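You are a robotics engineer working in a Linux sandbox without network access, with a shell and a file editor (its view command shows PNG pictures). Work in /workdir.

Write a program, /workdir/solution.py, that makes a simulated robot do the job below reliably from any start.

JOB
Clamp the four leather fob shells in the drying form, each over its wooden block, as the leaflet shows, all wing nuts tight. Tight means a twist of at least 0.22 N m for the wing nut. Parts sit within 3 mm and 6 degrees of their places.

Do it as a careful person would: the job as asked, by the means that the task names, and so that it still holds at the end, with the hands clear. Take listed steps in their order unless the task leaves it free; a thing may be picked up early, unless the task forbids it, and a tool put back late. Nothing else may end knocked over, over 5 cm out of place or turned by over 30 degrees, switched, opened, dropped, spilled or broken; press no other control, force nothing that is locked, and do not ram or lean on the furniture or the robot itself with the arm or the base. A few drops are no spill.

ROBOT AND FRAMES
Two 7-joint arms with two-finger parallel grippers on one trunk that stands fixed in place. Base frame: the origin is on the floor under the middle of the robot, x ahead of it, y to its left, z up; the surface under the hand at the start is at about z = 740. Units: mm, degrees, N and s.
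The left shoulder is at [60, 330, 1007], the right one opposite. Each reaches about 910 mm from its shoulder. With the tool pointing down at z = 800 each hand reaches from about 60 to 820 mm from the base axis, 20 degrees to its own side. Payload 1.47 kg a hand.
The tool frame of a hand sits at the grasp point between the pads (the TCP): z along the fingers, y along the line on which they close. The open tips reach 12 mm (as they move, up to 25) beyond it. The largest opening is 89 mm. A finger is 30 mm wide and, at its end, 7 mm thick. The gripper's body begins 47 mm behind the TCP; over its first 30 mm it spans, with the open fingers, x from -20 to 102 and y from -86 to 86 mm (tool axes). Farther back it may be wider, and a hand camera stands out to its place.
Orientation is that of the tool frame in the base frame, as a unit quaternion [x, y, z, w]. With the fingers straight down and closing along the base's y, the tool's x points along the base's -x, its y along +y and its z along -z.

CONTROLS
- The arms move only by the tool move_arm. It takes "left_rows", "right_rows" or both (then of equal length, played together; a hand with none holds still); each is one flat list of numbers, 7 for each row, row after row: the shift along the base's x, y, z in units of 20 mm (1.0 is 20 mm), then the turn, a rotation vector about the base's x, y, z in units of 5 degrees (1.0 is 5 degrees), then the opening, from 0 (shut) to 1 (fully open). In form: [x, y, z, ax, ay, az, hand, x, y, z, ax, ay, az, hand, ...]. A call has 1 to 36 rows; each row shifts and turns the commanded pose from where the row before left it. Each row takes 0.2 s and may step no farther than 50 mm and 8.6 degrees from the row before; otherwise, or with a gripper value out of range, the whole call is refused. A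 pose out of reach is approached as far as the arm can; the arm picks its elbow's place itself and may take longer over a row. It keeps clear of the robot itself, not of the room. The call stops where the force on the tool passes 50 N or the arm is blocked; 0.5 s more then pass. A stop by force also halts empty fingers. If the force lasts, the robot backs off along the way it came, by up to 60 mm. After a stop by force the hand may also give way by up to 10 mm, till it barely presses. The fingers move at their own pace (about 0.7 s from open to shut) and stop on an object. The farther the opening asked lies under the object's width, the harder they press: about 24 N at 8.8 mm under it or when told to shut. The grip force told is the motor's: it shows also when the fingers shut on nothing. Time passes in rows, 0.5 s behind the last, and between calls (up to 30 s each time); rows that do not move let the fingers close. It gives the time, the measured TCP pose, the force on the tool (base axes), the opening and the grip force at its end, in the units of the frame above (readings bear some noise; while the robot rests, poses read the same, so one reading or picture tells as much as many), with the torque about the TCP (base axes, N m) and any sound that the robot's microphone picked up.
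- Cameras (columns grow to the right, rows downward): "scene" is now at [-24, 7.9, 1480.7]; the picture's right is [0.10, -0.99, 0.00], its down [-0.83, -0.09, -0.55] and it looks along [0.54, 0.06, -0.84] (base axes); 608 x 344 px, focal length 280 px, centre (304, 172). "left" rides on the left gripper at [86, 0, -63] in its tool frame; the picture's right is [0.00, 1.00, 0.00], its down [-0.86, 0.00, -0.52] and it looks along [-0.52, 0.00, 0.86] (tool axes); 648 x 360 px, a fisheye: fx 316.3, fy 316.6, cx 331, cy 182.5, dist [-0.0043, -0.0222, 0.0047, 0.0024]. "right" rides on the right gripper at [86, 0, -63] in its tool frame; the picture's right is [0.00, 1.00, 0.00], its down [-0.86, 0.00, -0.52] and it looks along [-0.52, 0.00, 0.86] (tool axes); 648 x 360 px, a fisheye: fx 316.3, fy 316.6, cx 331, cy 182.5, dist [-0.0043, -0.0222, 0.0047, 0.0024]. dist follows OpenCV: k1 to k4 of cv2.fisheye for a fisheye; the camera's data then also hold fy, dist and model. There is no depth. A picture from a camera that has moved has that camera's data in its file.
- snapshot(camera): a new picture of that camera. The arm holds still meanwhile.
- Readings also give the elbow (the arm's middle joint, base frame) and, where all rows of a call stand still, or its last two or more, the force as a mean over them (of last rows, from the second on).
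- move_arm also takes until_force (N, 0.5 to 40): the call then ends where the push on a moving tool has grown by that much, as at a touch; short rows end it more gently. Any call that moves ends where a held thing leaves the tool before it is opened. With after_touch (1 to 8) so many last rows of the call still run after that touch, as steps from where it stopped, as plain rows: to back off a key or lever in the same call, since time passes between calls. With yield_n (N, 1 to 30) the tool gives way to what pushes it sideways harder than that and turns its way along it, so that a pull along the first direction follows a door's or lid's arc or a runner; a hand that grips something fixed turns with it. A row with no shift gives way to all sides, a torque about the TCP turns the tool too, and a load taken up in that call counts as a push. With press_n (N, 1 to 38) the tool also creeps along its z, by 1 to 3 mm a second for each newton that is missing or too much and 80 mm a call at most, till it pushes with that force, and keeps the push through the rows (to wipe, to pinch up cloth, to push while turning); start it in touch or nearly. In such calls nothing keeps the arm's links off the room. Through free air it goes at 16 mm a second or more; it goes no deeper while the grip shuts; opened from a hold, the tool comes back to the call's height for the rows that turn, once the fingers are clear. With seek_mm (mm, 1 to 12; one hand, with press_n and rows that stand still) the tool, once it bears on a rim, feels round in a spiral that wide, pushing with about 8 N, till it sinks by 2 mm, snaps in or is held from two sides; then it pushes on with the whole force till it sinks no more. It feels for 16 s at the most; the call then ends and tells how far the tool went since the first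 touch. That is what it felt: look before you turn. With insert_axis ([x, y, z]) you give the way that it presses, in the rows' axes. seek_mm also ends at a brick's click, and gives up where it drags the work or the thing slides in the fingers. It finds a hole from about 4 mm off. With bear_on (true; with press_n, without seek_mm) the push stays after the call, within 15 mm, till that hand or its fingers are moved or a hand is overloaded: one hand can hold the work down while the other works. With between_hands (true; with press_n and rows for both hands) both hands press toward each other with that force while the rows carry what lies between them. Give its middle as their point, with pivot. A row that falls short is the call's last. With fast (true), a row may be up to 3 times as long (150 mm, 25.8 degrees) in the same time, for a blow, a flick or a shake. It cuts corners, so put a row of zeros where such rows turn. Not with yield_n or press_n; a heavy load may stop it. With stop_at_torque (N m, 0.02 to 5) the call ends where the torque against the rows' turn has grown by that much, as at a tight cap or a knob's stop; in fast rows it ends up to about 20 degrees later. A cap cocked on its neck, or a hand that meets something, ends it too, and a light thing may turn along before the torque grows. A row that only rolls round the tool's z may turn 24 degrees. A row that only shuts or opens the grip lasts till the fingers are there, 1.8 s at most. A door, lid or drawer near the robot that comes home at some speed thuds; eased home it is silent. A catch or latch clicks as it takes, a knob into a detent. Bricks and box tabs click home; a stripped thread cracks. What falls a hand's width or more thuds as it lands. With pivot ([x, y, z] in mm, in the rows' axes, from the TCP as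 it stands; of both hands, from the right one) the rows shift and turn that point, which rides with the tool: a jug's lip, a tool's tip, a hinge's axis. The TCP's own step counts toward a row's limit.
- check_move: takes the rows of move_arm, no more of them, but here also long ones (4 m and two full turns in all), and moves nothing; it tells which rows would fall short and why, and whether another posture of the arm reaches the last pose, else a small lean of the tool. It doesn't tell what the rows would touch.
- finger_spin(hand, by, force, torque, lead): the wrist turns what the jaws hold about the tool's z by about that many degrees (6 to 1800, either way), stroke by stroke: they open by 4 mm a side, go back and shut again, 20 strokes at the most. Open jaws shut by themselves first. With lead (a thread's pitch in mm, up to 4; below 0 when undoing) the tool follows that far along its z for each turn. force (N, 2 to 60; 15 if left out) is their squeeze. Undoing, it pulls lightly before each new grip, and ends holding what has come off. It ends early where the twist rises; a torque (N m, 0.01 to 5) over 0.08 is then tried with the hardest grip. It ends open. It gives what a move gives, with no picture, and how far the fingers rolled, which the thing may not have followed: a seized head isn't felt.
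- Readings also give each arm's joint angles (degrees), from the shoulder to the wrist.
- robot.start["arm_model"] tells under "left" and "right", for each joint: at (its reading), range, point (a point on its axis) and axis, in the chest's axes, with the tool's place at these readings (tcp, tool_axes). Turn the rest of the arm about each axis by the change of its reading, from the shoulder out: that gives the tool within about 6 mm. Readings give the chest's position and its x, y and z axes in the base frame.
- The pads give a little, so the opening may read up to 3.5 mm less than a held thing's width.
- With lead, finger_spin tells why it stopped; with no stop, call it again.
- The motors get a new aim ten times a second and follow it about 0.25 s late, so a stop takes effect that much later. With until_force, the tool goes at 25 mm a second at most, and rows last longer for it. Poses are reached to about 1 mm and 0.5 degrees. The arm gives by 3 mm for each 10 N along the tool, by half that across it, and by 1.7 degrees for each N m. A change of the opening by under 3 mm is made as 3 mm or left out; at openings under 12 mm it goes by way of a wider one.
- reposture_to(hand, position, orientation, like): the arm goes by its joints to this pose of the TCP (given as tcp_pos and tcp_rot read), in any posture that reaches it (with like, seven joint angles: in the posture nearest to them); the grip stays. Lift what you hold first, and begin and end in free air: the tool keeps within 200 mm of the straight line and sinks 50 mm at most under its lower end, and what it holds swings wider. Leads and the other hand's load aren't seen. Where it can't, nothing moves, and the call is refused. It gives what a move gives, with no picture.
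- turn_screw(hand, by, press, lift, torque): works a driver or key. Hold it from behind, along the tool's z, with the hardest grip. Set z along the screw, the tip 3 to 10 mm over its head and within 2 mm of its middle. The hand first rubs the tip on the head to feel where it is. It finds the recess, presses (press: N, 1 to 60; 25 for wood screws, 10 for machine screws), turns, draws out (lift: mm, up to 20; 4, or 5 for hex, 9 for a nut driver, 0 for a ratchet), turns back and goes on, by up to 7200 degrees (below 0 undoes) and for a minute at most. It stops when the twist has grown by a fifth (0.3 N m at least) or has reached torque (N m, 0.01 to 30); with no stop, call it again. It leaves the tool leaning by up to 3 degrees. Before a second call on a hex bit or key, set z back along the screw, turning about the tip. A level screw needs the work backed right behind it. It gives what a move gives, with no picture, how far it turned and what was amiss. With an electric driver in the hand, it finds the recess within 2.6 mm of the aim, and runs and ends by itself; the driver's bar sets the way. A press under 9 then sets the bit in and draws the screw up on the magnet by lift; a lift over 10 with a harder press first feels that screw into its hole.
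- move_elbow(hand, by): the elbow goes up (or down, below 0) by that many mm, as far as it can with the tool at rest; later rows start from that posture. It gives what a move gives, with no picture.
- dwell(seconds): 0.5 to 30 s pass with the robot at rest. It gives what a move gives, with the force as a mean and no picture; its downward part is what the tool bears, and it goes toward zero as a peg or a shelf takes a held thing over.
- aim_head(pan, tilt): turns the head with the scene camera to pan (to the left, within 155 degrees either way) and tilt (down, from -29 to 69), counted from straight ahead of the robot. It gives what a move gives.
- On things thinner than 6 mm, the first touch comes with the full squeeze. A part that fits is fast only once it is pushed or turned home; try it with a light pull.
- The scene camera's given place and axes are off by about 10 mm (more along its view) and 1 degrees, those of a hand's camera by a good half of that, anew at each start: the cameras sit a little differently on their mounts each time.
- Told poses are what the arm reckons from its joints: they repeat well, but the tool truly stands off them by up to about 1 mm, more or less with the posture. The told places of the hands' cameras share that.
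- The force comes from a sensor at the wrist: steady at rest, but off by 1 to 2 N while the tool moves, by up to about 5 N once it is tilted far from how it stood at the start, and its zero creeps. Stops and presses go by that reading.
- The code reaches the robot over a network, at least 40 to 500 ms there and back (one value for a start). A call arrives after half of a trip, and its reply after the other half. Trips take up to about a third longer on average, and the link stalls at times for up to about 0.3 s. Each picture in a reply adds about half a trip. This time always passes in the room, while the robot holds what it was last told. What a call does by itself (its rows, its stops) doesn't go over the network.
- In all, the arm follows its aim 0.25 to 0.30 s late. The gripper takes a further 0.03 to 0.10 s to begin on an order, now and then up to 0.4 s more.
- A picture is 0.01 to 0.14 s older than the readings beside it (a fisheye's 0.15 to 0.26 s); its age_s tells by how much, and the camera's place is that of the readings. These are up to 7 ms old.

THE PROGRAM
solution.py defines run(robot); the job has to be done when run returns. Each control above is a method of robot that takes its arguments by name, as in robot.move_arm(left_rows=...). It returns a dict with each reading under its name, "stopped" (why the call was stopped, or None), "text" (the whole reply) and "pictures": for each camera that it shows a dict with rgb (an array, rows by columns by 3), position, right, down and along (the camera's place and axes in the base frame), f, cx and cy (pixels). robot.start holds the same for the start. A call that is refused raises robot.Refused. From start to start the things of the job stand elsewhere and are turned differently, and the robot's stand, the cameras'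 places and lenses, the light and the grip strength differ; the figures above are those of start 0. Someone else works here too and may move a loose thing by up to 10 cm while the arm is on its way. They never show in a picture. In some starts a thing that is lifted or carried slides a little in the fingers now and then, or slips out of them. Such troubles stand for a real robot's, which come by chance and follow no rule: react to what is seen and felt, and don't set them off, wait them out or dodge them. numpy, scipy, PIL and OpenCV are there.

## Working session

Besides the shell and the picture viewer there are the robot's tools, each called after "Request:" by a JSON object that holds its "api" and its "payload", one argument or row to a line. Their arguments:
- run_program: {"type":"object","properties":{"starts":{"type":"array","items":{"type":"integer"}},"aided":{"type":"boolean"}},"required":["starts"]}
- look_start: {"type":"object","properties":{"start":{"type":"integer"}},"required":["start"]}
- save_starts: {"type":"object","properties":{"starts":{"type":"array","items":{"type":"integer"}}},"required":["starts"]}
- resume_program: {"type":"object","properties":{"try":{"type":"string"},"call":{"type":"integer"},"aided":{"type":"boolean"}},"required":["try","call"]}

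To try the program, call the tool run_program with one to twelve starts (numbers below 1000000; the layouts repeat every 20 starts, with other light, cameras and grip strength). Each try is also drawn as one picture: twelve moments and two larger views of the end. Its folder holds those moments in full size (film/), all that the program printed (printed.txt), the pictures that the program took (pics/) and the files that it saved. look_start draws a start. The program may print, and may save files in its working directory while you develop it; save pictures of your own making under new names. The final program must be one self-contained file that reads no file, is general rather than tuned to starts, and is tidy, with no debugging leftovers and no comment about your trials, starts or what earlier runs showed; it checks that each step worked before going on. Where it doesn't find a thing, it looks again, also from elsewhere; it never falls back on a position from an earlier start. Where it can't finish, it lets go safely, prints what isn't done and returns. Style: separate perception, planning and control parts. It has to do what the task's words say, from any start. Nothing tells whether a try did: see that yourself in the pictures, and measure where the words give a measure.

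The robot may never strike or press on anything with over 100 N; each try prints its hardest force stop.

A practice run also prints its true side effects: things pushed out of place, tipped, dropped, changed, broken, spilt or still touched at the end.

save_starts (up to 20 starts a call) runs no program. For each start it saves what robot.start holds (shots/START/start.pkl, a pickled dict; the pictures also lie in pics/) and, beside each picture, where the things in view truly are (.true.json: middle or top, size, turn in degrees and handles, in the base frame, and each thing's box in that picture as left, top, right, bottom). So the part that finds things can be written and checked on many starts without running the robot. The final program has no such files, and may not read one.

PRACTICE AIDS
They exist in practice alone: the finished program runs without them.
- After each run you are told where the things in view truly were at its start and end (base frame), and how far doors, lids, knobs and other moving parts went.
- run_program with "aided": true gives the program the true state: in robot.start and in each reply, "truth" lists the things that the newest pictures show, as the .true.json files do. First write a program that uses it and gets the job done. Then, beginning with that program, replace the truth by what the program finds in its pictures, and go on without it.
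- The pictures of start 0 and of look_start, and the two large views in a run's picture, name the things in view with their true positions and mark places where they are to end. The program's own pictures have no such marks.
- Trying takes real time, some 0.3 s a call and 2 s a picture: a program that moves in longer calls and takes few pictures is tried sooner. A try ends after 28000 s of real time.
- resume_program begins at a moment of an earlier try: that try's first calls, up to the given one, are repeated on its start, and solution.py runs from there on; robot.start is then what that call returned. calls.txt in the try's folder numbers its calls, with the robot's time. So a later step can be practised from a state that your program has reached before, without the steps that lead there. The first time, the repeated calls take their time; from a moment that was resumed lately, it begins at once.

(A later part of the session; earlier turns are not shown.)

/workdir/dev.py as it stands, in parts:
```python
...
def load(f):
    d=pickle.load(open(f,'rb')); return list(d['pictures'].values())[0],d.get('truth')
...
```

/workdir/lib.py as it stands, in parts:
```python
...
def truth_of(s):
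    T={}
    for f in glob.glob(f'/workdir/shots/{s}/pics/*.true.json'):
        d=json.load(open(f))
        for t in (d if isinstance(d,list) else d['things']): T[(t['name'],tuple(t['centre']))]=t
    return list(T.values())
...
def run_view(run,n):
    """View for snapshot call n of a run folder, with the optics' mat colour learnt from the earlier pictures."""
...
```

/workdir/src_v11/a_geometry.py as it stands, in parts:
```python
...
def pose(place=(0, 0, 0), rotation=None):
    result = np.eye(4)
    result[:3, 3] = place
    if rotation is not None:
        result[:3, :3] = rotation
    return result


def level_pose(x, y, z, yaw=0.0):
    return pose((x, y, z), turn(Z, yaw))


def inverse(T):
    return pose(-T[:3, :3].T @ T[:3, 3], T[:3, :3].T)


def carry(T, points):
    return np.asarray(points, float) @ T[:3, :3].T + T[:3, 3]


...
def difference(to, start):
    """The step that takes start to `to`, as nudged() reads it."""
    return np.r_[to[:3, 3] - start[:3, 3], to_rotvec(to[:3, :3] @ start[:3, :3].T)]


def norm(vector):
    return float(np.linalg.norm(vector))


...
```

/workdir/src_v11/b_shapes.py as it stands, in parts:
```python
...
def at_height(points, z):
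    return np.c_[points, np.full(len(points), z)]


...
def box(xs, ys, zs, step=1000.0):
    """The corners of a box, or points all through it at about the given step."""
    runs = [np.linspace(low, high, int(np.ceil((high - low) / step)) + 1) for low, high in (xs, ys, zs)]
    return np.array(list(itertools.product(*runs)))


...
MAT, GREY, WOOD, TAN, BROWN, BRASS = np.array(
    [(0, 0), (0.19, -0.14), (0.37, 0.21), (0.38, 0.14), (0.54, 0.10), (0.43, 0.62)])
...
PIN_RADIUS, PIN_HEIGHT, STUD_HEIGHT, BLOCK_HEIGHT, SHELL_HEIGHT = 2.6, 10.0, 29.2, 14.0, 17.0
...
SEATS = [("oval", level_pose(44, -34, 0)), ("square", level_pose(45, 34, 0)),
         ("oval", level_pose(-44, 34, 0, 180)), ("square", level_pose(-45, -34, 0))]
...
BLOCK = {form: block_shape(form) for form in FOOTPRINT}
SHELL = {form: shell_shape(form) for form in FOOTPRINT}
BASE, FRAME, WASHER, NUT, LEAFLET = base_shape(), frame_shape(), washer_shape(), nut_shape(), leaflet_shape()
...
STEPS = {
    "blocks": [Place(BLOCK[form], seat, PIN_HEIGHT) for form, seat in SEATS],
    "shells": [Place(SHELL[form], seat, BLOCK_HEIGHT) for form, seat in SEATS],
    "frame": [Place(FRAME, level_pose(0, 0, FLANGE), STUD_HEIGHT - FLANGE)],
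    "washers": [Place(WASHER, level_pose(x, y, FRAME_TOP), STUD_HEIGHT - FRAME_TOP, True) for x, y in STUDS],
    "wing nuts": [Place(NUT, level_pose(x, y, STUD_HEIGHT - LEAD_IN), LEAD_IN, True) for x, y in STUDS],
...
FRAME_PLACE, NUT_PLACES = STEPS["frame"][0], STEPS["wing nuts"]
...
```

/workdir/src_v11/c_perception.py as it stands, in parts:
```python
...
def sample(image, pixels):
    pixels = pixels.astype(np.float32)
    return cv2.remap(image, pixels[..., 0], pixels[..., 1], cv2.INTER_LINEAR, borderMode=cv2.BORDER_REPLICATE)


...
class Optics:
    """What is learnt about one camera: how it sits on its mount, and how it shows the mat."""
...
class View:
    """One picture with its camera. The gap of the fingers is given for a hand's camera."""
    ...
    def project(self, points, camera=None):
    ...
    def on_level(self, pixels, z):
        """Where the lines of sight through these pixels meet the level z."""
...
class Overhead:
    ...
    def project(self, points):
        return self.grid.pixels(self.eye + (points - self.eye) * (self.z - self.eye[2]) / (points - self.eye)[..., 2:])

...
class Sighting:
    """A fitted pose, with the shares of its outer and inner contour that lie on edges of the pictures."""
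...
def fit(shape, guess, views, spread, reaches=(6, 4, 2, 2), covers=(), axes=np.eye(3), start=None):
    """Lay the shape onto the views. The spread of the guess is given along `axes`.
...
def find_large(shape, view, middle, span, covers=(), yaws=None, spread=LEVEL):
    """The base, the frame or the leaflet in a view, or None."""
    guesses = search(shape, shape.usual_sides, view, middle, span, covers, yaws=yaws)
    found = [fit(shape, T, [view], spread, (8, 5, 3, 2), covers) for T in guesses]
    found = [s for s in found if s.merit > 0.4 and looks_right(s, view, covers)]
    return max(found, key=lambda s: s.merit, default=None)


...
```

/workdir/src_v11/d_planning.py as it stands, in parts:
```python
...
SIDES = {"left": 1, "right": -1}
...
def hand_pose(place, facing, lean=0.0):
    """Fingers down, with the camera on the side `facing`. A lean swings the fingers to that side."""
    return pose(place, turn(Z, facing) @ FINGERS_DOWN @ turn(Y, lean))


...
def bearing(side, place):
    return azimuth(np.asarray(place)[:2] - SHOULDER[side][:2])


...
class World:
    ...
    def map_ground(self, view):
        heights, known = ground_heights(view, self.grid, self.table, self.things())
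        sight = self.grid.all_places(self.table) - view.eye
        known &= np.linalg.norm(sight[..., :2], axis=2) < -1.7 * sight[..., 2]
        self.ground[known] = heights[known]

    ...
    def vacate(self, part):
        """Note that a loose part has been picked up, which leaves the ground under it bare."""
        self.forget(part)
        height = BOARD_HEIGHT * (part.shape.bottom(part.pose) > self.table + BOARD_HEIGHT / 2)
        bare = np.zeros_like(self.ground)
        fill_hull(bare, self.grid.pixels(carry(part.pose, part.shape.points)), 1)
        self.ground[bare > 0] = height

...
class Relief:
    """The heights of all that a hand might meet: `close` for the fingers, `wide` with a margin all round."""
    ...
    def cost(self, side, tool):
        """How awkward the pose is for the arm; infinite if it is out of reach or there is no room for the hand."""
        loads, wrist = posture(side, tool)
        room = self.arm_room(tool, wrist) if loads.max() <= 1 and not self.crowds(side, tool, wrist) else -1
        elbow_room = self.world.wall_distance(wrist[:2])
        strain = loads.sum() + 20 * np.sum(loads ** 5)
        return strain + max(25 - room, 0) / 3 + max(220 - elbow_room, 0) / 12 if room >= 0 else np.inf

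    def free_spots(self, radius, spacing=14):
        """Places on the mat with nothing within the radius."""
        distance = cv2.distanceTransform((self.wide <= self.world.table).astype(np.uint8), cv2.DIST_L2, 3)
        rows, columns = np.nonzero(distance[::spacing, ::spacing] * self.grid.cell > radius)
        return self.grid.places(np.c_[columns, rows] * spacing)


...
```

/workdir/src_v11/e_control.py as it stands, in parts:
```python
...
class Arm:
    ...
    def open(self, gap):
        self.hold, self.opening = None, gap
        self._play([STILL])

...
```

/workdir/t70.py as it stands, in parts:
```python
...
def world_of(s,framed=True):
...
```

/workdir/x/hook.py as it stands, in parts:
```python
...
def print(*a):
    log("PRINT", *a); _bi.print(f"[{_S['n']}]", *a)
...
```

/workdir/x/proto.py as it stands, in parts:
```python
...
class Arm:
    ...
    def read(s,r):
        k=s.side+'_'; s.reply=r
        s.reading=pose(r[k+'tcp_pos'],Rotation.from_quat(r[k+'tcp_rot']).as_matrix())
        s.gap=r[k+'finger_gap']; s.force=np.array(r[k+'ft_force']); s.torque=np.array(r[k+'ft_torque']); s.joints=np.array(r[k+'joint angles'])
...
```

```bash
cd /workdir && cat t70.py; echo ----; cat t96.py; echo ---; cat t97.py; echo ---; cat lg.sh; echo ---; cat ed.py; nproc; grep -n "==" runs/024_start2000/log.txt | grep -E "complete|install" | head -40
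```

```text
from lib import *
def world_of(s,framed=True):
    st=pickle.load(open(f'/workdir/shots/{s}/start.pkl','rb')); v=View(st['pictures']['scene'],Optics()); w=World()
    T=truth_of(s); b=next(t for t in T if 'base' in t['name'])
    w.base=BASE.twin_nearest(level_pose(*b['centre'][:2],756,b['yaw']),level_pose(0,0,0,-90))
    w.fence_in(table_corners(v,w.grid,740))
    l=find_large(LEAFLET,v,w.base[:3,3]+(250,0,-16),350,[(BASE,w.base)],(-40,41),(25,25,3,.1,1,6))
    w.leaflet=level_pose(*l.pose[:2,3],740,azimuth(l.pose[:3,0])) if l else None
    w.map_ground(v)
    near=np.abs(carry(inverse(w.base),w.grid.all_places(756))[...,:2]); w.ground[(near[...,0]<230)&(near[...,1]<200)]=0
    if framed:
        for n in ('blocks','shells','frame','washers'):
            for p in STEPS[n]: w.fitted[p]=p.pose
    for side in SIDES: w.parking[side]=parking(side,Relief(w))
    return w
if __name__=='__main__':
  for s in (1011,1036):
    w=world_of(s); print(s,w.base[:3,3],w.leaflet[:3,3],carry(inverse(w.base),w.leaflet[:3,3])); r=Relief(w)
    rng=np.random.default_rng(0)
    for ly in (86,95,105,115,125,135,145):
        row=[]
        for yaw in (0,45,90,135):
            c=carry(w.base,(rng.uniform(-150,150),ly,0))
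            T=NUT.resting(turn(Z,yaw)@turn(X,90),740,c); P=carry(T,NUT.points)
            if carry(inverse(w.base),P)[:,1].min()<75 or carry(inverse(w.leaflet),P)[:,0].max()>0: row.append('   --   '); continue
            part=Sighting(NUT,T,1,1,1); t=time.time()
            g=plan_grasp(part,NUT_PLACES[0],r); txt='none' if g is None else f'det{g.detours} cr{g.cramped:.0f}'
            if g is None or g.cramped>25:
                d=plan_drag(part,NUT_PLACES[0],r,lambda *a:0); txt+=' nodrag' if d is None else f' drag{d.shift[:2].round()} ln{180-tilt(d.tool):.0f} cr{d.cramped:.0f}'
            row.append(txt+f' ({time.time()-t:.0f}s)')
        print(ly,' | '.join(row))
----
import glob,re
for f in sorted(glob.glob('runs/0*/log.txt')):
    L=open(f).read().split('\n'); on=False; out=[]
    for l in L:
        if '== insert frame' in l: on=True; out.append('|')
        elif on and re.search(r'\] == ',l): on=False
        if on:
            m=re.search(r'move_arm (\w) \d+ \{(.*?)\} \[(.*?)\].* F \[(.*?)\]',l)
            if m: out.append(('feel' if 'until' in m[2] else 'seek' if 'seek' in m[2] else 'press')+' %.1f'%float(m[3].split()[2]))
            m=re.search(r'lower (\w+) \[(.*?)\]',l)
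            if m: out.append(m[1]+' ['+' '.join(m[2].split())+']')
    if out: print(f.split('/')[1],' '.join(out))
---
import glob,re,collections
C=collections.Counter()
for f in sorted(glob.glob('runs/02[1-6]*/log.txt')):
    name=None
    for l in open(f):
        m=re.search(r'== insert (.*?) \[',l)
        if m: name=m[1]
        m=re.search(r'\] lower (\w+) \[(.*?)\]',l)
        if m:
            C[name,m[1]]+=1
            if m[1]=='False' and name!='wing nut' and name!='washer': print(f.split('/')[1],name,l.strip())
print(sorted(C.items()))
---
#!/bin/bash
# lg.sh run from to [all]
awk -F'[][ ]' -v a=$2 -v b=$3 '$2>=a && $2<=b' runs/$1/log.txt | grep -v "snapshot\|\] bias\|\] miss" | { if [ -z "$4" ]; then awk '!/   \. / || /until_force|press_n/' | grep -v "SETBACK\|\] form \|== recover"; else cat; fi; } | sed -E 's/ T \[.*sw -?[0-9]+//; s/stopped in row ([0-9]+) \((left|right) hand\): the force on the tool changed.*/TOUCH/; s/ real [0-9]+//; s/ +/ /g; s/wing nut/nut/g' | cut -c1-${W:-200}
---
def sub(f,a,b):
    f='/workdir/src/'+{'a':'a_geometry','b':'b_shapes','c':'c_perception','d':'d_planning','e':'e_control','f':'f_job'}[f]+'.py'
    s=open(f).read(); assert s.count(a)==1,(f,a,s.count(a)); open(f,'w').write(s.replace(a,b))
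2
86:[56 134] == complete real 292
87:[56 134] == install oval block [ 44. -34.] real 292
119:[74 162] == install square block [45. 34.] real 329
155:[95 197] == install oval block [-44.  34.] real 379
223:[136 261] == install square block [-45. -34.] real 461
357:[219 394] == complete real 638
358:[219 394] == install oval shell [ 44. -34.] real 638
440:[270 491] == install square shell [45. 34.] real 770
533:[325 587] == install oval shell [-44.  34.] real 905
625:[382 696] == install square shell [-45. -34.] real 1052
695:[422 762] == complete real 1139
696:[422 762] == install frame [0. 0.] real 1139
733:[442 790] == complete real 1194
734:[442 790] == install washer [108.  45.] real 1194
806:[482 850] == install washer [-108.  -45.] real 1282
892:[534 953] == install washer [108. -45.] real 1798
1014:[603 1067] == install washer [-108.   45.] real 2009
1102:[652 1150] == install wing nut [108.  45.] real 2172
1472:[848 1499] == install wing nut [-108.  -45.] real 2654
1577:[907 1598] == install wing nut [108. -45.] real 2804
1735:[1003 1766] == install wing nut [-108.   45.] real 3047
```

```bash
cd /workdir && cat > t100.py <<'E'
from lib import *
import re
def marks(run):
    L=open(f'runs/{run}/log.txt').read().split('\n'); out={}; last=None
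    for l in L:
        m=re.match(r'\[(\d+) ',l)
        if '. snapshot' in l and 'scene' not in l: last=int(m[1])
        for key,pat in (('blocks','== install oval shell'),('shells','== install frame'),('frame','== install washer')):
            if pat in l and key not in out: out[key]=last
    return out
def holes(view,base,k):
    form,seat=SEATS[k]
    s=fit(BLOCK[form],base@seat,[view],(0.7,0.7,0.3,0.3,0.3,1.5),(3,2,2))
    return s
if __name__=='__main__':
    rows=[]
    for f in sorted(glob.glob('runs/02[2-6]*/log.txt')):
        run=f.split('/')[1]; M=marks(run)
        for key in ('blocks','frame'):
            if key in M:
                try: v=run_view(run,M[key])
                except Exception as e: print(run,key,'ERR',e); continue
                base=v.meta['base']
                d=[holes(v,base,k).detail for k in range(4)]
                rows.append((run,key,M[key],d)); print(run,key,M[key],np.array(d),flush=True)
    pickle.dump(rows,open('t100.pk','wb'))
E
timeout 570 python3 t100.py
```

```text
022_start1005 blocks ERR list index out of range
022_start1005 frame ERR list index out of range
022_start1052 blocks ERR list index out of range
022_start1052 frame ERR list index out of range
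022_start123 blocks ERR list index out of range
022_start123 frame ERR list index out of range
022_start124 blocks ERR list index out of range
022_start124 frame ERR list index out of range
022_start129 blocks ERR list index out of range
022_start129 frame ERR list index out of range
022_start130 blocks ERR list index out of range
022_start130 frame ERR list index out of range
022_start134 blocks ERR list index out of range
022_start134 frame ERR list index out of range
022_start135 blocks ERR list index out of range
022_start135 frame ERR list index out of range
022_start138 blocks ERR list index out of range
022_start138 frame ERR list index out of range
022_start142 blocks ERR list index out of range
022_start142 frame ERR list index out of range
022_start149 blocks ERR list index out of range
022_start149 frame ERR list index out of range
023_start1001 blocks ERR list index out of range
023_start1002 blocks ERR list index out of range
023_start1002 frame ERR list index out of range
023_start1008 blocks ERR list index out of range
023_start1011 blocks ERR list index out of range
023_start1011 frame ERR list index out of range
023_start1014 blocks ERR list index out of range
023_start1014 frame ERR list index out of range
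023_start1023 blocks ERR list index out of range
023_start1023 frame ERR list index out of range
023_start1036 blocks ERR list index out of range
023_start1036 frame ERR list index out of range
023_start1047 blocks ERR list index out of range
023_start1047 frame ERR list index out of range
023_start126 blocks ERR list index out of range
023_start126 frame ERR list index out of range
023_start127 blocks ERR list index out of range
023_start127 frame ERR list index out of range
023_start128 blocks ERR list index out of range
023_start128 frame ERR list index out of range
023_start140 blocks ERR list index out of range
023_start140 frame ERR list index out of range
024_start2000 blocks 219 [0.96 0.98 0.98 0.97]
024_start2000 frame 442 [0. 0. 0. 0.]
024_start2001 blocks 205 [0.97 0.83 0.96 0.98]
024_start2001 frame 396 [0.02 0.06 0.03 0.01]
024_start2002 blocks 194 [0.99 0.98 0.99 0.98]
024_start2002 frame 421 [0. 0. 0. 0.]
024_start2003 blocks 212 [0.93 0.92 0.96 0.98]
024_start2003 frame 430 [0. 0. 0. 0.]
024_start2004 blocks 150 [0.98 0.98 0.91 0.8 ]
024_start2004 frame 360 [0. 0. 0. 0.]
024_start2005 blocks 239 [0.97 0.96 0.82 0.77]
024_start2005 frame 381 [0. 0. 0. 0.]
024_start2006 blocks 235 [0.99 0.98 0.97 0.97]
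024_start2006 frame 412 [0. 0. 0. 0.]
024_start2007 blocks 484 [0.93 0.95 0.94 0.97]
024_start2008 blocks 215 [0.97 0.97 0.94 0.97]
024_start2008 frame 403 [0. 0. 0. 0.]
024_start2009 blocks 254 [0.99 0.89 0.84 0.98]
024_start2009 frame 442 [0.01 0.04 0.   0.  ]
024_start2011 blocks 180 [0.97 0.98 0.98 0.97]
024_start2011 frame 394 [0.01 0.01 0.02 0.05]
024_start2016 blocks 230 [0.98 0.96 0.95 0.96]
024_start2016 frame 506 [0. 0. 0. 0.]
025_start2001 blocks 204 [0.96 0.9  0.93 0.99]
025_start2001 frame 389 [0.04 0.04 0.   0.07]
025_start2003 blocks 215 [0.92 0.93 0.94 0.98]
025_start2003 frame 446 [0. 0. 0. 0.]
025_start2007 blocks 252 [0.98 0.9  0.8  0.89]
025_start2007 frame 483 [0.   0.   0.   0.01]
025_start2010 blocks 214 [0.98 0.95 0.91 0.85]
025_start2010 frame 353 [0. 0. 0. 0.]
025_start2011 blocks 212 [0.98 0.99 0.98 0.98]
025_start2011 frame 394 [0. 0. 0. 0.]
025_start2012 blocks 203 [0.97 0.97 0.94 0.85]
025_start2012 frame 444 [0. 0. 0. 0.]
025_start2013 blocks 253 [0.98 0.9  0.94 0.98]
025_start2013 frame 480 [0. 0. 0. 0.]
025_start2014 blocks 292 [0.98 0.98 0.98 0.99]
025_start2014 frame 440 [0.   0.   0.01 0.01]
025_start2015 blocks 302 [0.99 0.78 0.79 0.98]
025_start2015 frame 579 [0.04 0.04 0.03 0.03]
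025_start2016 blocks 256 [0.99 0.88 0.95 0.98]
025_start2016 frame 472 [0. 0. 0. 0.]
025_start2017 blocks 234 [0.98 0.98 0.9  0.83]
025_start2017 frame 445 [0. 0. 0. 0.]
025_start2018 blocks 233 [0.91 0.95 0.83 0.94]
025_start2018 frame 464 [0. 0. 0. 0.]
026_start2003 blocks 190 [0.98 0.97 0.86 0.88]
026_start2003 frame 393 [0. 0. 0. 0.]
026_start2011 blocks 282 [0.97 0.98 0.98 0.99]
026_start2011 frame 530 [0.01 0.04 0.05 0.01]
026_start2018 blocks 259 [0.97 0.96 0.95 0.86]
026_start2018 frame 454 [0. 0. 0. 0.]
```

```bash
cd /workdir && cat > t101.py <<'E'
from lib import *
rows=pickle.load(open('t100.pk','rb'))
def colour(view,base,k):
    form,seat=SEATS[k]
    P=carry(base@seat,box((-8,8),(-7,7),(SHELL_HEIGHT,SHELL_HEIGHT),2))
    t=sample(view.tones,view.project(P)[:,None])[:,0]
    return np.median(t[:,1:],0)
for run,key,n,d in rows:
    if key!='frame': continue
    v=run_view(run,n); b=v.meta['base']
    out=[]
    for k in range(4):
        c=colour(v,b,k); sh=SHELL[SEATS[k][0]]
        s=fit(BLOCK[SEATS[k][0]],b@SEATS[k][1],[v],(0.7,0.7,0.3,0.3,0.3,1.5),(3,2,2))
        out.append(f'{norm(c-sh.colour):.2f}/{norm(c-GREY):.2f} v{s.visible:.2f}')
    P=carry(b,box((-80,80),(-4,4),(13,13),4)); g=np.median(sample(v.tones,v.project(P)[:,None])[:,0,1:],0)
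    print(run,out,'frame grey %.2f'%norm(g-GREY))
# the frame over a bare block
run='028_start3008'; o=Optics()
pics=sorted((f for f in glob.glob(f'runs/{run}/pics/*left.png') if '/000_' not in f),key=lambda f:int(os.path.basename(f).split('_')[0]))
def pic(f):
    p=json.load(open(f[:-4]+'.json')); p['rgb']=cv2.imread(f)[...,::-1].copy(); return p
for g in pics[:10]: View(pic(g),o)
v=View(pic(f'runs/{run}/pics/292_left.png'),o,88.8)
c=v.on_level(v.centre,759)
fr=find_large(FRAME,v,(*c[:2],759),140,spread=(20,20,5,1,1,6)); print(fr.pose[:3,3],fr.quality)
b=fr.pose@inverse(FRAME_PLACE.pose)
for k in range(4):
    s=fit(BLOCK[SEATS[k][0]],b@SEATS[k][1],[v],(0.7,0.7,0.3,0.3,0.3,1.5),(3,2,2)); print(k,s.detail,s.visible,colour(v,b,k))
E
timeout 570 python3 t101.py
```

```text
024_start2000 ['0.01/0.33 v1.00', '0.06/0.37 v1.00', '0.01/0.33 v1.00', '0.11/0.32 v1.00'] frame grey 0.03
024_start2001 ['0.02/0.35 v1.00', '0.07/0.36 v1.00', '0.01/0.35 v1.00', '0.07/0.36 v1.00'] frame grey 0.02
024_start2002 ['0.03/0.35 v1.00', '0.04/0.39 v1.00', '0.03/0.31 v1.00', '0.14/0.29 v1.00'] frame grey 0.03
024_start2003 ['0.00/0.34 v1.00', '0.06/0.36 v1.00', '0.03/0.31 v1.00', '0.14/0.29 v1.00'] frame grey 0.01
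024_start2004 ['0.01/0.34 v1.00', '0.03/0.46 v1.00', '0.03/0.31 v1.00', '0.03/0.40 v1.00'] frame grey 0.02
024_start2005 ['0.01/0.33 v1.00', '0.04/0.39 v1.00', '0.02/0.32 v1.00', '0.16/0.27 v1.00'] frame grey 0.02
024_start2006 ['0.00/0.34 v1.00', '0.06/0.37 v1.00', '0.04/0.30 v1.00', '0.14/0.29 v1.00'] frame grey 0.02
024_start2008 ['0.03/0.37 v1.00', '0.02/0.44 v1.00', '0.01/0.33 v1.00', '0.05/0.38 v1.00'] frame grey 0.03
024_start2009 ['0.00/0.34 v1.00', '0.07/0.36 v1.00', '0.03/0.31 v1.00', '0.12/0.31 v1.00'] frame grey 0.02
024_start2011 ['0.03/0.35 v1.00', '0.02/0.41 v1.00', '0.01/0.33 v1.00', '0.13/0.30 v1.00'] frame grey 0.03
024_start2016 ['0.01/0.34 v1.00', '0.02/0.44 v1.00', '0.02/0.31 v1.00', '0.05/0.38 v1.00'] frame grey 0.02
025_start2001 ['0.01/0.34 v1.00', '0.08/0.35 v1.00', '0.01/0.34 v1.00', '0.07/0.36 v1.00'] frame grey 0.02
025_start2003 ['0.01/0.34 v1.00', '0.07/0.36 v1.00', '0.03/0.31 v1.00', '0.11/0.32 v1.00'] frame grey 0.02
025_start2007 ['0.02/0.36 v1.00', '0.01/0.43 v1.00', '0.03/0.31 v1.00', '0.04/0.38 v1.00'] frame grey 0.02
025_start2010 ['0.02/0.35 v1.00', '0.04/0.38 v1.00', '0.01/0.33 v1.00', '0.08/0.34 v1.00'] frame grey 0.02
025_start2011 ['0.02/0.36 v1.00', '0.04/0.46 v1.00', '0.01/0.34 v1.00', '0.05/0.38 v1.00'] frame grey 0.02
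025_start2012 ['0.02/0.33 v1.00', '0.06/0.37 v1.00', '0.02/0.34 v1.00', '0.11/0.32 v1.00'] frame grey 0.03
025_start2013 ['0.01/0.34 v1.00', '0.00/0.42 v1.00', '0.02/0.32 v1.00', '0.04/0.39 v1.00'] frame grey 0.02
025_start2014 ['0.00/0.34 v1.00', '0.06/0.37 v1.00', '0.02/0.31 v1.00', '0.13/0.30 v1.00'] frame grey 0.02
025_start2015 ['0.01/0.35 v1.00', '0.10/0.33 v1.00', '0.01/0.33 v1.00', '0.06/0.37 v1.00'] frame grey 0.03
025_start2016 ['0.01/0.35 v1.00', '0.02/0.44 v1.00', '0.02/0.32 v1.00', '0.03/0.40 v1.00'] frame grey 0.02
025_start2017 ['0.02/0.36 v1.00', '0.03/0.45 v1.00', '0.03/0.32 v1.00', '0.02/0.41 v1.00'] frame grey 0.03
025_start2018 ['0.02/0.32 v1.00', '0.08/0.35 v1.00', '0.04/0.30 v1.00', '0.15/0.29 v1.00'] frame grey 0.01
026_start2003 ['0.00/0.34 v1.00', '0.06/0.37 v1.00', '0.03/0.31 v1.00', '0.13/0.30 v1.00'] frame grey 0.01
026_start2011 ['0.03/0.35 v1.00', '0.02/0.41 v1.00', '0.01/0.33 v1.00', '0.15/0.28 v1.00'] frame grey 0.03
026_start2018 ['0.01/0.33 v1.00', '0.08/0.35 v1.00', '0.03/0.31 v1.00', '0.12/0.31 v1.00'] frame grey 0.02
[594.65  68.03 752.75] 0.9152767265948145
0 0.0 1.0 [0.38 0.12]
1 0.0 1.0 [0.52 0.07]
2 0.9733757842178902 1.0 [0.4  0.27]
3 0.0 1.0 [0.55 0.11]
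```

```bash
cd /workdir && ls shots | head -30; cat > t102.py <<'E'
from lib import *
from t70 import world_of
for s in sorted(int(x) for x in os.listdir('shots'))[:20]:
    st=pickle.load(open(f'/workdir/shots/{s}/start.pkl','rb')); v=View(st['pictures']['scene'],Optics())
    try: w=world_of(s)
    except Exception as e: print(s,'ERR',e); continue
    T=truth_of(s); f=next(t for t in T if 'frame' in t['name'])
    fp=level_pose(*f['centre'][:2],740,f['yaw'])
    w.map_ground(v)
    part=Sighting(FRAME,fp,1,1,1); w.vacate(part)
    r=Relief(w); out=[]
    for spare in (22,8):
        spots=r.free_spots(FRAME.radius+spare)
        for side in SIDES:
            ok=[p for p in at_height(spots,740) if r.cost(side,hand_pose(p+30*Z,bearing(side,p)))<np.inf]
            out.append(f'{spare}{side[0]}:{len(ok)} far{sum(norm(p[:2]-fp[:2,3])>150 for p in ok)}')
    print(s,w.base[:2,3],fp[:2,3],out)
E
timeout 570 python3 t102.py
```

```text
0
1
10
1000
1001
1002
1003
1004
1005
1006
1007
1008
1009
1010
1011
1012
1013
1014
1015
1016
1017
1018
1019
1020
1021
1022
1023
1024
1025
1026
0 [544. -43.] [330. -26.] ['22l:0 far0', '22r:0 far0', '8l:0 far0', '8r:0 far0']
1 [ 480. -104.] [285. -88.] ['22l:0 far0', '22r:0 far0', '8l:0 far0', '8r:0 far0']
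2 [476.  31.] [288.  44.] ['22l:0 far0', '22r:0 far0', '8l:0 far0', '8r:0 far0']
3 [590.  52.] [381.  60.] ['22l:0 far0', '22r:0 far0', '8l:0 far0', '8r:0 far0']
4 [629. 103.] [431.  96.] ['22l:0 far0', '22r:0 far0', '8l:0 far0', '8r:0 far0']
5 [679. -20.] [488. -33.] ['22l:0 far0', '22r:0 far0', '8l:0 far0', '8r:0 far0']
6 [513.  63.] [324.  70.] ['22l:0 far0', '22r:0 far0', '8l:0 far0', '8r:0 far0']
7 [591.  46.] [399.  54.] ['22l:0 far0', '22r:0 far0', '8l:0 far0', '8r:0 far0']
8 [592.  70.] [375.  68.] ['22l:0 far0', '22r:0 far0', '8l:0 far0', '8r:0 far0']
9 [543.  68.] [331.  48.] ['22l:0 far0', '22r:0 far0', '8l:0 far0', '8r:0 far0']
10 [598. -59.] [385. -21.] ['22l:0 far0', '22r:0 far0', '8l:0 far0', '8r:0 far0']
11 [471.  45.] [298.  84.] ['22l:0 far0', '22r:0 far0', '8l:0 far0', '8r:1 far1']
12 [ 515. -102.] [345. -80.] ['22l:0 far0', '22r:0 far0', '8l:0 far0', '8r:0 far0']
13 [478.  56.] [295. 103.] ['22l:0 far0', '22r:0 far0', '8l:0 far0', '8r:0 far0']
14 [613.  92.] [421.  93.] ['22l:0 far0', '22r:0 far0', '8l:0 far0', '8r:0 far0']
15 [543. -29.] [358. -49.] ['22l:0 far0', '22r:0 far0', '8l:0 far0', '8r:0 far0']
16 [522.  77.] [327.  82.] ['22l:0 far0', '22r:0 far0', '8l:0 far0', '8r:0 far0']
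17 [533.  81.] [327.  59.] ['22l:0 far0', '22r:0 far0', '8l:0 far0', '8r:0 far0']
18 [536.  -4.] [353.  -8.] ['22l:0 far0', '22r:0 far0', '8l:0 far0', '8r:0 far0']
19 [587.  67.] [415.  51.] ['22l:0 far0', '22r:0 far0', '8l:0 far0', '8r:0 far0']
```

```bash
cd /workdir && ls runs/028_start3008 runs/028_start3008/pics | head -40; cat runs/028_start3008/printed.txt; python3 - <<'E'
import cv2,glob,numpy as np
ims=[]
for r in ('028_start3008','028_start3000','028_start3001','028_start3005','028_start3011','028_start3002'):
    f=sorted(glob.glob(f'/workdir/runs/{r}/pics/*scene.png'))[1]; ims.append(cv2.imread(f))
cv2.imwrite('/workdir/v/sc.png',np.vstack([np.hstack(ims[i:i+2]) for i in (0,2,4)]))
E
```

```text
runs/028_start3008:
calls.txt
film
film.png
pics
printed.txt
solution.py

runs/028_start3008/pics:
000_left.json
000_left.png
000_right.json
000_right.png
000_scene.json
000_scene.png
005_scene.json
005_scene.png
011_right.json
011_right.png
015_right.json
015_right.png
020_right.json
020_right.png
023_right.json
023_right.png
031_right.json
031_right.png
035_right.json
035_right.png
038_right.json
038_right.png
041_right.json
041_right.png
050_left.json
050_left.png
053_left.json
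053_left.png
056_left.json
056_left.png
058_left.json
Trying again, as the form was not seen.
The shells are clamped and all wing nuts are tight.
```

View /workdir/v/sc.png

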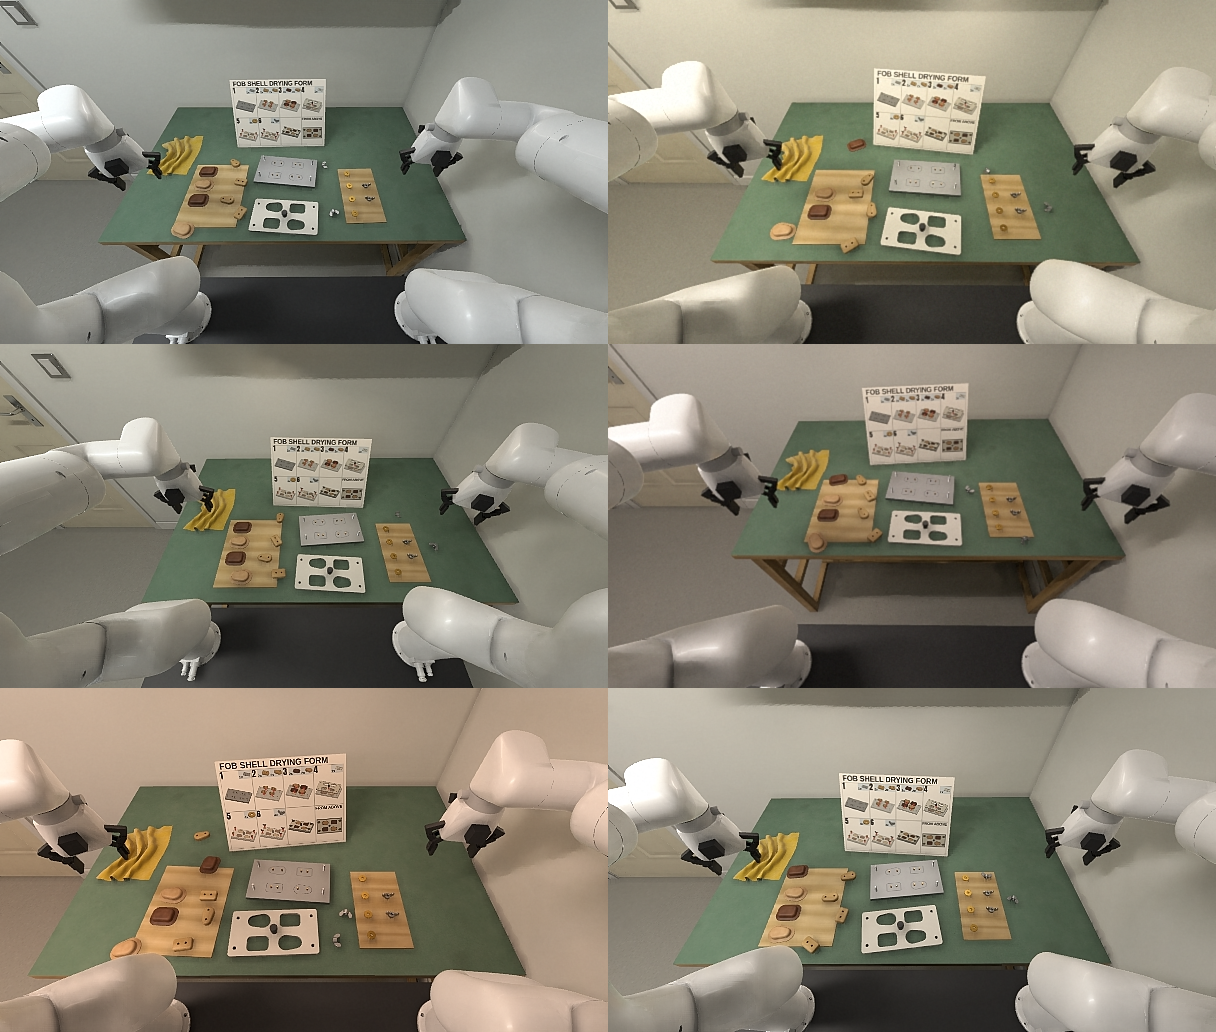

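```bash
cd /workdir && python3 t97.py; python3 t96.py | awk '{print}' | cut -c1-210 | tail -75
```

```text
022_start1005 square block [167 390] lower False [ 0.3 -0.1  7.8  0.1 -0.  -0. ]
022_start123 oval block [72 175] lower False [ 0.7 -0.7  7.9 -3.3 -0.2  0.1]
023_start128 oval block [83 179] lower False [ 0.3 -0.7  7.7  0.3  1.3  0. ]
023_start128 oval block [94 191] lower False [ 0.4 -0.6  7.5 -0.1  0.   0.1]
024_start2001 oval block [75 169] lower False [-0.3 -0.5  7.3 -0.1 -0.2 -0. ]
[(('frame', 'True'), 58), (('oval block', 'False'), 4), (('oval block', 'True'), 123), (('oval shell', 'True'), 119), (('square block', 'False'), 1), (('square block', 'True'), 121), (('square shell', 'True'), 119), (('washer', 'False'), 8), (('washer', 'True'), 224), (('wing nut', 'False'), 12), (('wing nut', 'True'), 187)]
015_start117 | feel 824.7 press 824.5 seek 797.8 True [-0.2 -0.8 0.3 0. -0.1 -0.]
015_start118 | feel 798.4 True [0.9 -0. -0. -0. -0. 0.]
015_start119 | feel 799.2 True [0.8 0.5 -0.2 -0.1 0.1 -0.]
015_start120 | feel 799.5 True [0.4 -0.1 0.2 0. 0.1 0.]
015_start122 | feel 798.8 True [0.8 0. 0.6 0.3 -0.1 0.2]
015_start131 | feel 825.9 press 825.6 seek 799.5 True [2.1 -1.6 -1.8 -0.1 -0.1 0.1]
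017_start141 | feel 798.3 True [0.1 -0.2 0.9 0.1 -0.3 -0.2]
017_start142 | feel 823.9 press 819.2 feel 798.8 True [-0.1 0. 0.2 -0.2 -0. -0.2]
017_start144 | feel 798.7 True [0.3 0.2 0.2 0.1 0.2 0.1]
017_start145 | feel 798.1 True [-0.2 0. 0. 0.1 -0. -0.1]
017_start146 | feel 799.8 True [0.3 -0. -0.6 -0.1 -0.1 0.1]
017_start147 | feel 800.0 True [0.4 0.4 0.2 -0. 0.1 -0.1]
017_start148 | feel 824.0 press 819.0 feel 798.5 True [0.1 0.4 0.6 -0.1 0.1 -0.1]
017_start149 | | feel 797.3 True [-0.2 -0.1 0.9 -0. 0.2 -0.2]
017_start150 | feel 800.1 True [0.3 -0. -0.4 0.3 0. -0.3]
017_start151 | | feel 799.1 True [0.1 -0. 0. -0.1 0. -0.1]
017_start154 | feel 825.9 press 825.9 seek 799.6 True [1.2 1.1 0.1 -0.3 -0.8 -0.2]
021_start1005 | | feel 797.7 True [-0.1 0.1 -0. 0. 0. 0.]
021_start1014 | | feel 798.3 True [0.5 0.1 0. 0.1 0. -0.1]
021_start1017 | feel 798.6 True [-0.5 -0.6 0. 0. -0.1 0.1]
021_start1019 | feel 797.1 True [-0.6 0.3 0.1 -0.1 0.1 -0.2]
021_start1034 | feel 806.1 press 805.5 True [0.7 -0.8 5.7 -0.8 0.1 -0.1]
021_start1052 | feel 797.8 True [0.2 0.1 0.1 0.1 0.1 0.1]
021_start1053 | feel 822.6 press 817.6 feel 804.6 press 804.0 True [0.2 -1.1 1.8 -1.1 -0.2 -0.1]
021_start141 | feel 798.7 True [-0.3 0. 0.2 -0. -0. 0.1]
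021_start143 | feel 798.7 True [0.8 -0.2 0.4 -0. 0.1 0.]
021_start149 | | feel 797.9 True [-0.3 -0.6 1.1 0. 0.1 0.2]
021_start205 | feel 798.3 True [0.4 -0.3 1. 0.1 -0. -0.4]
022_start1005 | | feel 819.5 press 813.3 feel 798.3 True [0.4 -0.2 -0.5 -0. 0. -0.1]
022_start1052 | feel 798.0 True [0.3 -0.2 0.5 0.1 0. -0.]
022_start123 | feel 804.0 press 803.6 True [0.6 -0.5 0.6 -0. 0.1 0.1]
022_start124 | feel 798.0 True [-0.6 0.2 0.4 0.1 -0. 0.3]
022_start129 | feel 798.4 True [-0.1 -0.8 0.6 0.1 0.2 0.]
022_start130 | feel 798.8 True [0.1 -0.2 0.6 0.1 0.2 0.]
022_start134 | feel 798.9 True [0.1 0.5 0.5 -0.1 0.1 -0.2]
022_start135 | feel 798.2 True [0.1 -0.6 1. -0.1 0.1 0.1]
022_start138 | feel 824.7 press 819.1 feel 798.6 True [-0.7 0.3 -0.1 0. -0.1 -0.1]
022_start142 | feel 803.0 press 802.6 True [0.9 -0. -0.5 0. 0. -0.]
022_start149 | | feel 799.3 True [0.1 0.3 0.2 0.1 0.2 0.2]
023_start1002 | | | feel 798.0 True [0.5 -0.3 0.1 -0. -0.1 -0.]
023_start1011 | feel 798.6 True [1. -0.6 0.4 -0.1 0. -0.]
023_start1014 | | feel 825.3 press 819.8 feel 798.8 True [0.2 0.1 0.7 0.1 0.1 0.]
023_start1023 | | feel 799.3 True [-0.1 0.1 0.8 0.1 0.2 0.1]
023_start1036 | | feel 799.1 True [0.5 -0.5 0.5 0.1 -0.2 -0.1]
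023_start1047 | | feel 803.4 press 803.1 True [0.1 -0. 4.6 -0.6 0.4 -0.2]
023_start126 | feel 799.0 True [0.5 -0.2 0.3 -0.1 -0.1 0.1]
023_start127 | feel 823.4 press 819.3 feel 797.6 True [-0.1 -0.5 0.6 -0.1 0.1 -0.]
023_start128 | feel 798.8 True [0.4 0.4 0.5 -0.1 -0.1 -0.1]
023_start140 | feel 798.3 True [0.6 0.1 0.1 -0.1 0.1 0.2]
024_start2000 | feel 798.8 True [0. -0.3 0.3 0.2 0.2 0.]
024_start2001 | feel 798.1 True [0.3 -0.2 1.2 0.1 -0.1 -0.]
024_start2002 | feel 798.4 True [-0.3 -0.7 0.6 0. 0.2 -0.]
024_start2003 | feel 798.2 True [0.9 0.5 0.7 0.1 0.4 0.]
024_start2004 | feel 816.8 press 811.1 feel 805.0 press 799.8 True [0. 0.3 1.7 0.8 -0.2 -0.1]
024_start2005 | feel 798.5 True [-0.2 0.2 0.4 -0. 0.1 -0.3]
024_start2006 | feel 798.4 True [0.7 -0.1 0.6 0. -0. -0.3]
024_start2008 | feel 799.1 True [-0.2 -0.4 0.6 -0.1 0.4 -0.1]
024_start2009 | feel 804.3 press 800.2 True [0.1 -0.5 2. -0.9 -0.1 0.2]
024_start2011 | feel 798.1 True [0.9 -0.7 0.4 0.1 0. 0.]
024_start2016 | feel 823.8 press 818.8 feel 811.5 press 808.0 feel 804.5 press 801.4 True [0.9 0.4 3.1 1.9 -0.4 -0.1]
025_start2001 | feel 799.7 True [-0. -0.1 0.4 0.1 -0.2 -0.]
025_start2003 | feel 798.2 True [0.1 0.2 0.9 0.2 0.2 0.4]
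025_start2007 | feel 797.6 True [0.5 0. 0.2 -0.1 -0.1 0.2]
025_start2010 | feel 798.3 True [-0.2 -0.1 0.2 -0. 0. -0.1]
025_start2011 | feel 799.6 True [-0. -0.3 -0.1 -0.1 -0. -0.2]
025_start2012 | feel 798.4 True [0.1 0. 0.6 0.1 0.2 -0.3]
025_start2013 | feel 798.7 True [0.5 -0.2 0.5 -0.1 0.2 -0.1]
025_start2014 | feel 799.2 True [0.2 -0.2 0.7 0.1 -0.1 -0.3]
025_start2015 | feel 798.9 True [0.8 0.3 0.6 0.1 0.3 0.2]
025_start2016 | feel 797.6 True [0.1 0.4 -0.7 -0. 0. 0.1]
025_start2017 | feel 799.5 True [-0.4 -0.2 0.7 -0. 0.2 0.]
025_start2018 | feel 800.8 True [0.8 -0.2 0.8 -0.1 -0. -0.]
026_start2003 | feel 818.4 press 812.9 feel 797.3 True [0. -0.3 0.2 0.1 0.3 0.1]
026_start2011 | feel 799.4 True [0.6 0.7 0.4 0.1 0.1 0.]
026_start2018 | feel 797.4 True [-0.1 0.2 0.7 0.1 0. -0.1]
```

```bash
cd /workdir && cat > t103.py <<'E'
from lib import *
rows=pickle.load(open('t100.pk','rb'))
for run,key,n,d in rows:
    if key!='frame': continue
    v=run_view(run,n); b=v.meta['base']; out=[]
    inner=[(p.shape,b@p.pose) for p in STEPS['blocks']+STEPS['shells']]
    for covers in (inner, inner+[(FRAME,b@FRAME_PLACE.pose)]):
        s=fit(BASE,b,[v],(3,3,.3,.01,.01,1.5),covers=covers)
        out.append(f'q{s.quality:.2f} v{s.visible:.2f} {difference(s.pose,b)[[0,1,5]]}')
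    f=find_large(BASE,v,(*b[:2,3],740),140,spread=(20,20,.3,.01,.01,6))
    print(run,*out,'large',f and f'{f.quality:.2f}')
E
timeout 570 python3 t103.py
```

```text
024_start2000 q0.74 v0.47 [0.8  0.99 0.04] q0.82 v0.18 [0.35 1.34 0.08] large None
024_start2001 q0.75 v0.47 [-0.12  0.36  0.05] q0.96 v0.18 [-0.2  -0.23  0.14] large 0.45
024_start2002 q0.78 v0.47 [0.48 1.65 0.1 ] q0.90 v0.19 [-0.12  1.54  0.19] large None
024_start2003 q0.56 v0.47 [-1.56  1.08 -0.09] q0.93 v0.17 [-1.   -0.18 -0.05] large None
024_start2004 q0.45 v0.47 [-1.2  -1.07 -1.13] q0.79 v0.15 [ 0.19 -0.54 -0.02] large None
024_start2005 q0.81 v0.44 [0.49 0.53 0.03] q0.96 v0.16 [ 0.1  -0.    0.03] large 0.48
024_start2006 q0.56 v0.47 [-0.71  1.65 -0.16] q0.65 v0.17 [-1.35  1.18  0.52] large None
024_start2008 q0.44 v0.47 [-1.91  0.43 -0.94] q0.69 v0.20 [-0.2  -0.01 -0.02] large None
024_start2009 q0.70 v0.47 [-0.23  1.98 -0.18] q0.78 v0.20 [-0.96  2.02 -0.08] large 0.44
024_start2011 q0.51 v0.47 [-0.22  1.57  0.09] q0.54 v0.19 [ 0.13  1.28 -0.01] large None
024_start2016 q0.50 v0.47 [-0.03 -2.43  0.14] q0.58 v0.19 [-0.15 -2.26  0.13] large None
025_start2001 q0.67 v0.47 [-0.51  1.83 -0.05] q0.85 v0.18 [-0.3   1.18 -0.09] large None
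025_start2003 q0.56 v0.47 [-0.27  2.17  0.05] q0.56 v0.21 [-0.26  2.49  0.05] large None
025_start2007 q0.51 v0.47 [-1.72 -0.9  -0.81] q0.66 v0.19 [-0.35 -1.29 -0.1 ] large None
025_start2010 q0.74 v0.47 [ 0.28  1.55 -0.04] q0.80 v0.19 [-0.35  1.96  0.15] large None
025_start2011 q0.36 v0.47 [-2.47 -1.27 -0.96] q0.38 v0.20 [-0.05 -1.75  0.06] large None
025_start2012 q0.67 v0.47 [0.71 2.24 0.16] q0.87 v0.16 [ 0.68  2.49 -0.04] large None
025_start2013 q0.42 v0.47 [ 0.46 -2.08  1.48] q0.72 v0.16 [-0.64 -0.4   0.16] large None
025_start2014 q0.53 v0.47 [-0.03  1.88  0.01] q0.65 v0.20 [-0.04  0.87  0.02] large None
025_start2015 q0.66 v0.47 [-0.26  1.41 -0.27] q0.91 v0.17 [ 0.36  1.47 -0.18] large None
025_start2016 q0.49 v0.47 [-0.11 -2.06 -0.05] q0.54 v0.18 [-0.18 -2.21 -0.06] large None
025_start2017 q0.43 v0.47 [-2.05 -0.23 -1.23] q0.57 v0.21 [-0.64  0.08 -0.19] large None
025_start2018 q0.66 v0.47 [-0.88  2.28 -0.08] q0.88 v0.14 [-0.08  1.6  -0.13] large None
026_start2003 q0.66 v0.47 [-0.02  0.07 -0.04] q0.66 v0.22 [-0.39  0.07  0.04] large None
026_start2011 q0.48 v0.47 [-0.09  1.42  0.02] q0.56 v0.21 [-0.06 -0.16 -0.01] large None
026_start2018 q0.71 v0.47 [0.18 1.84 0.  ] q0.82 v0.18 [-0.5   1.06  0.23] large None
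```

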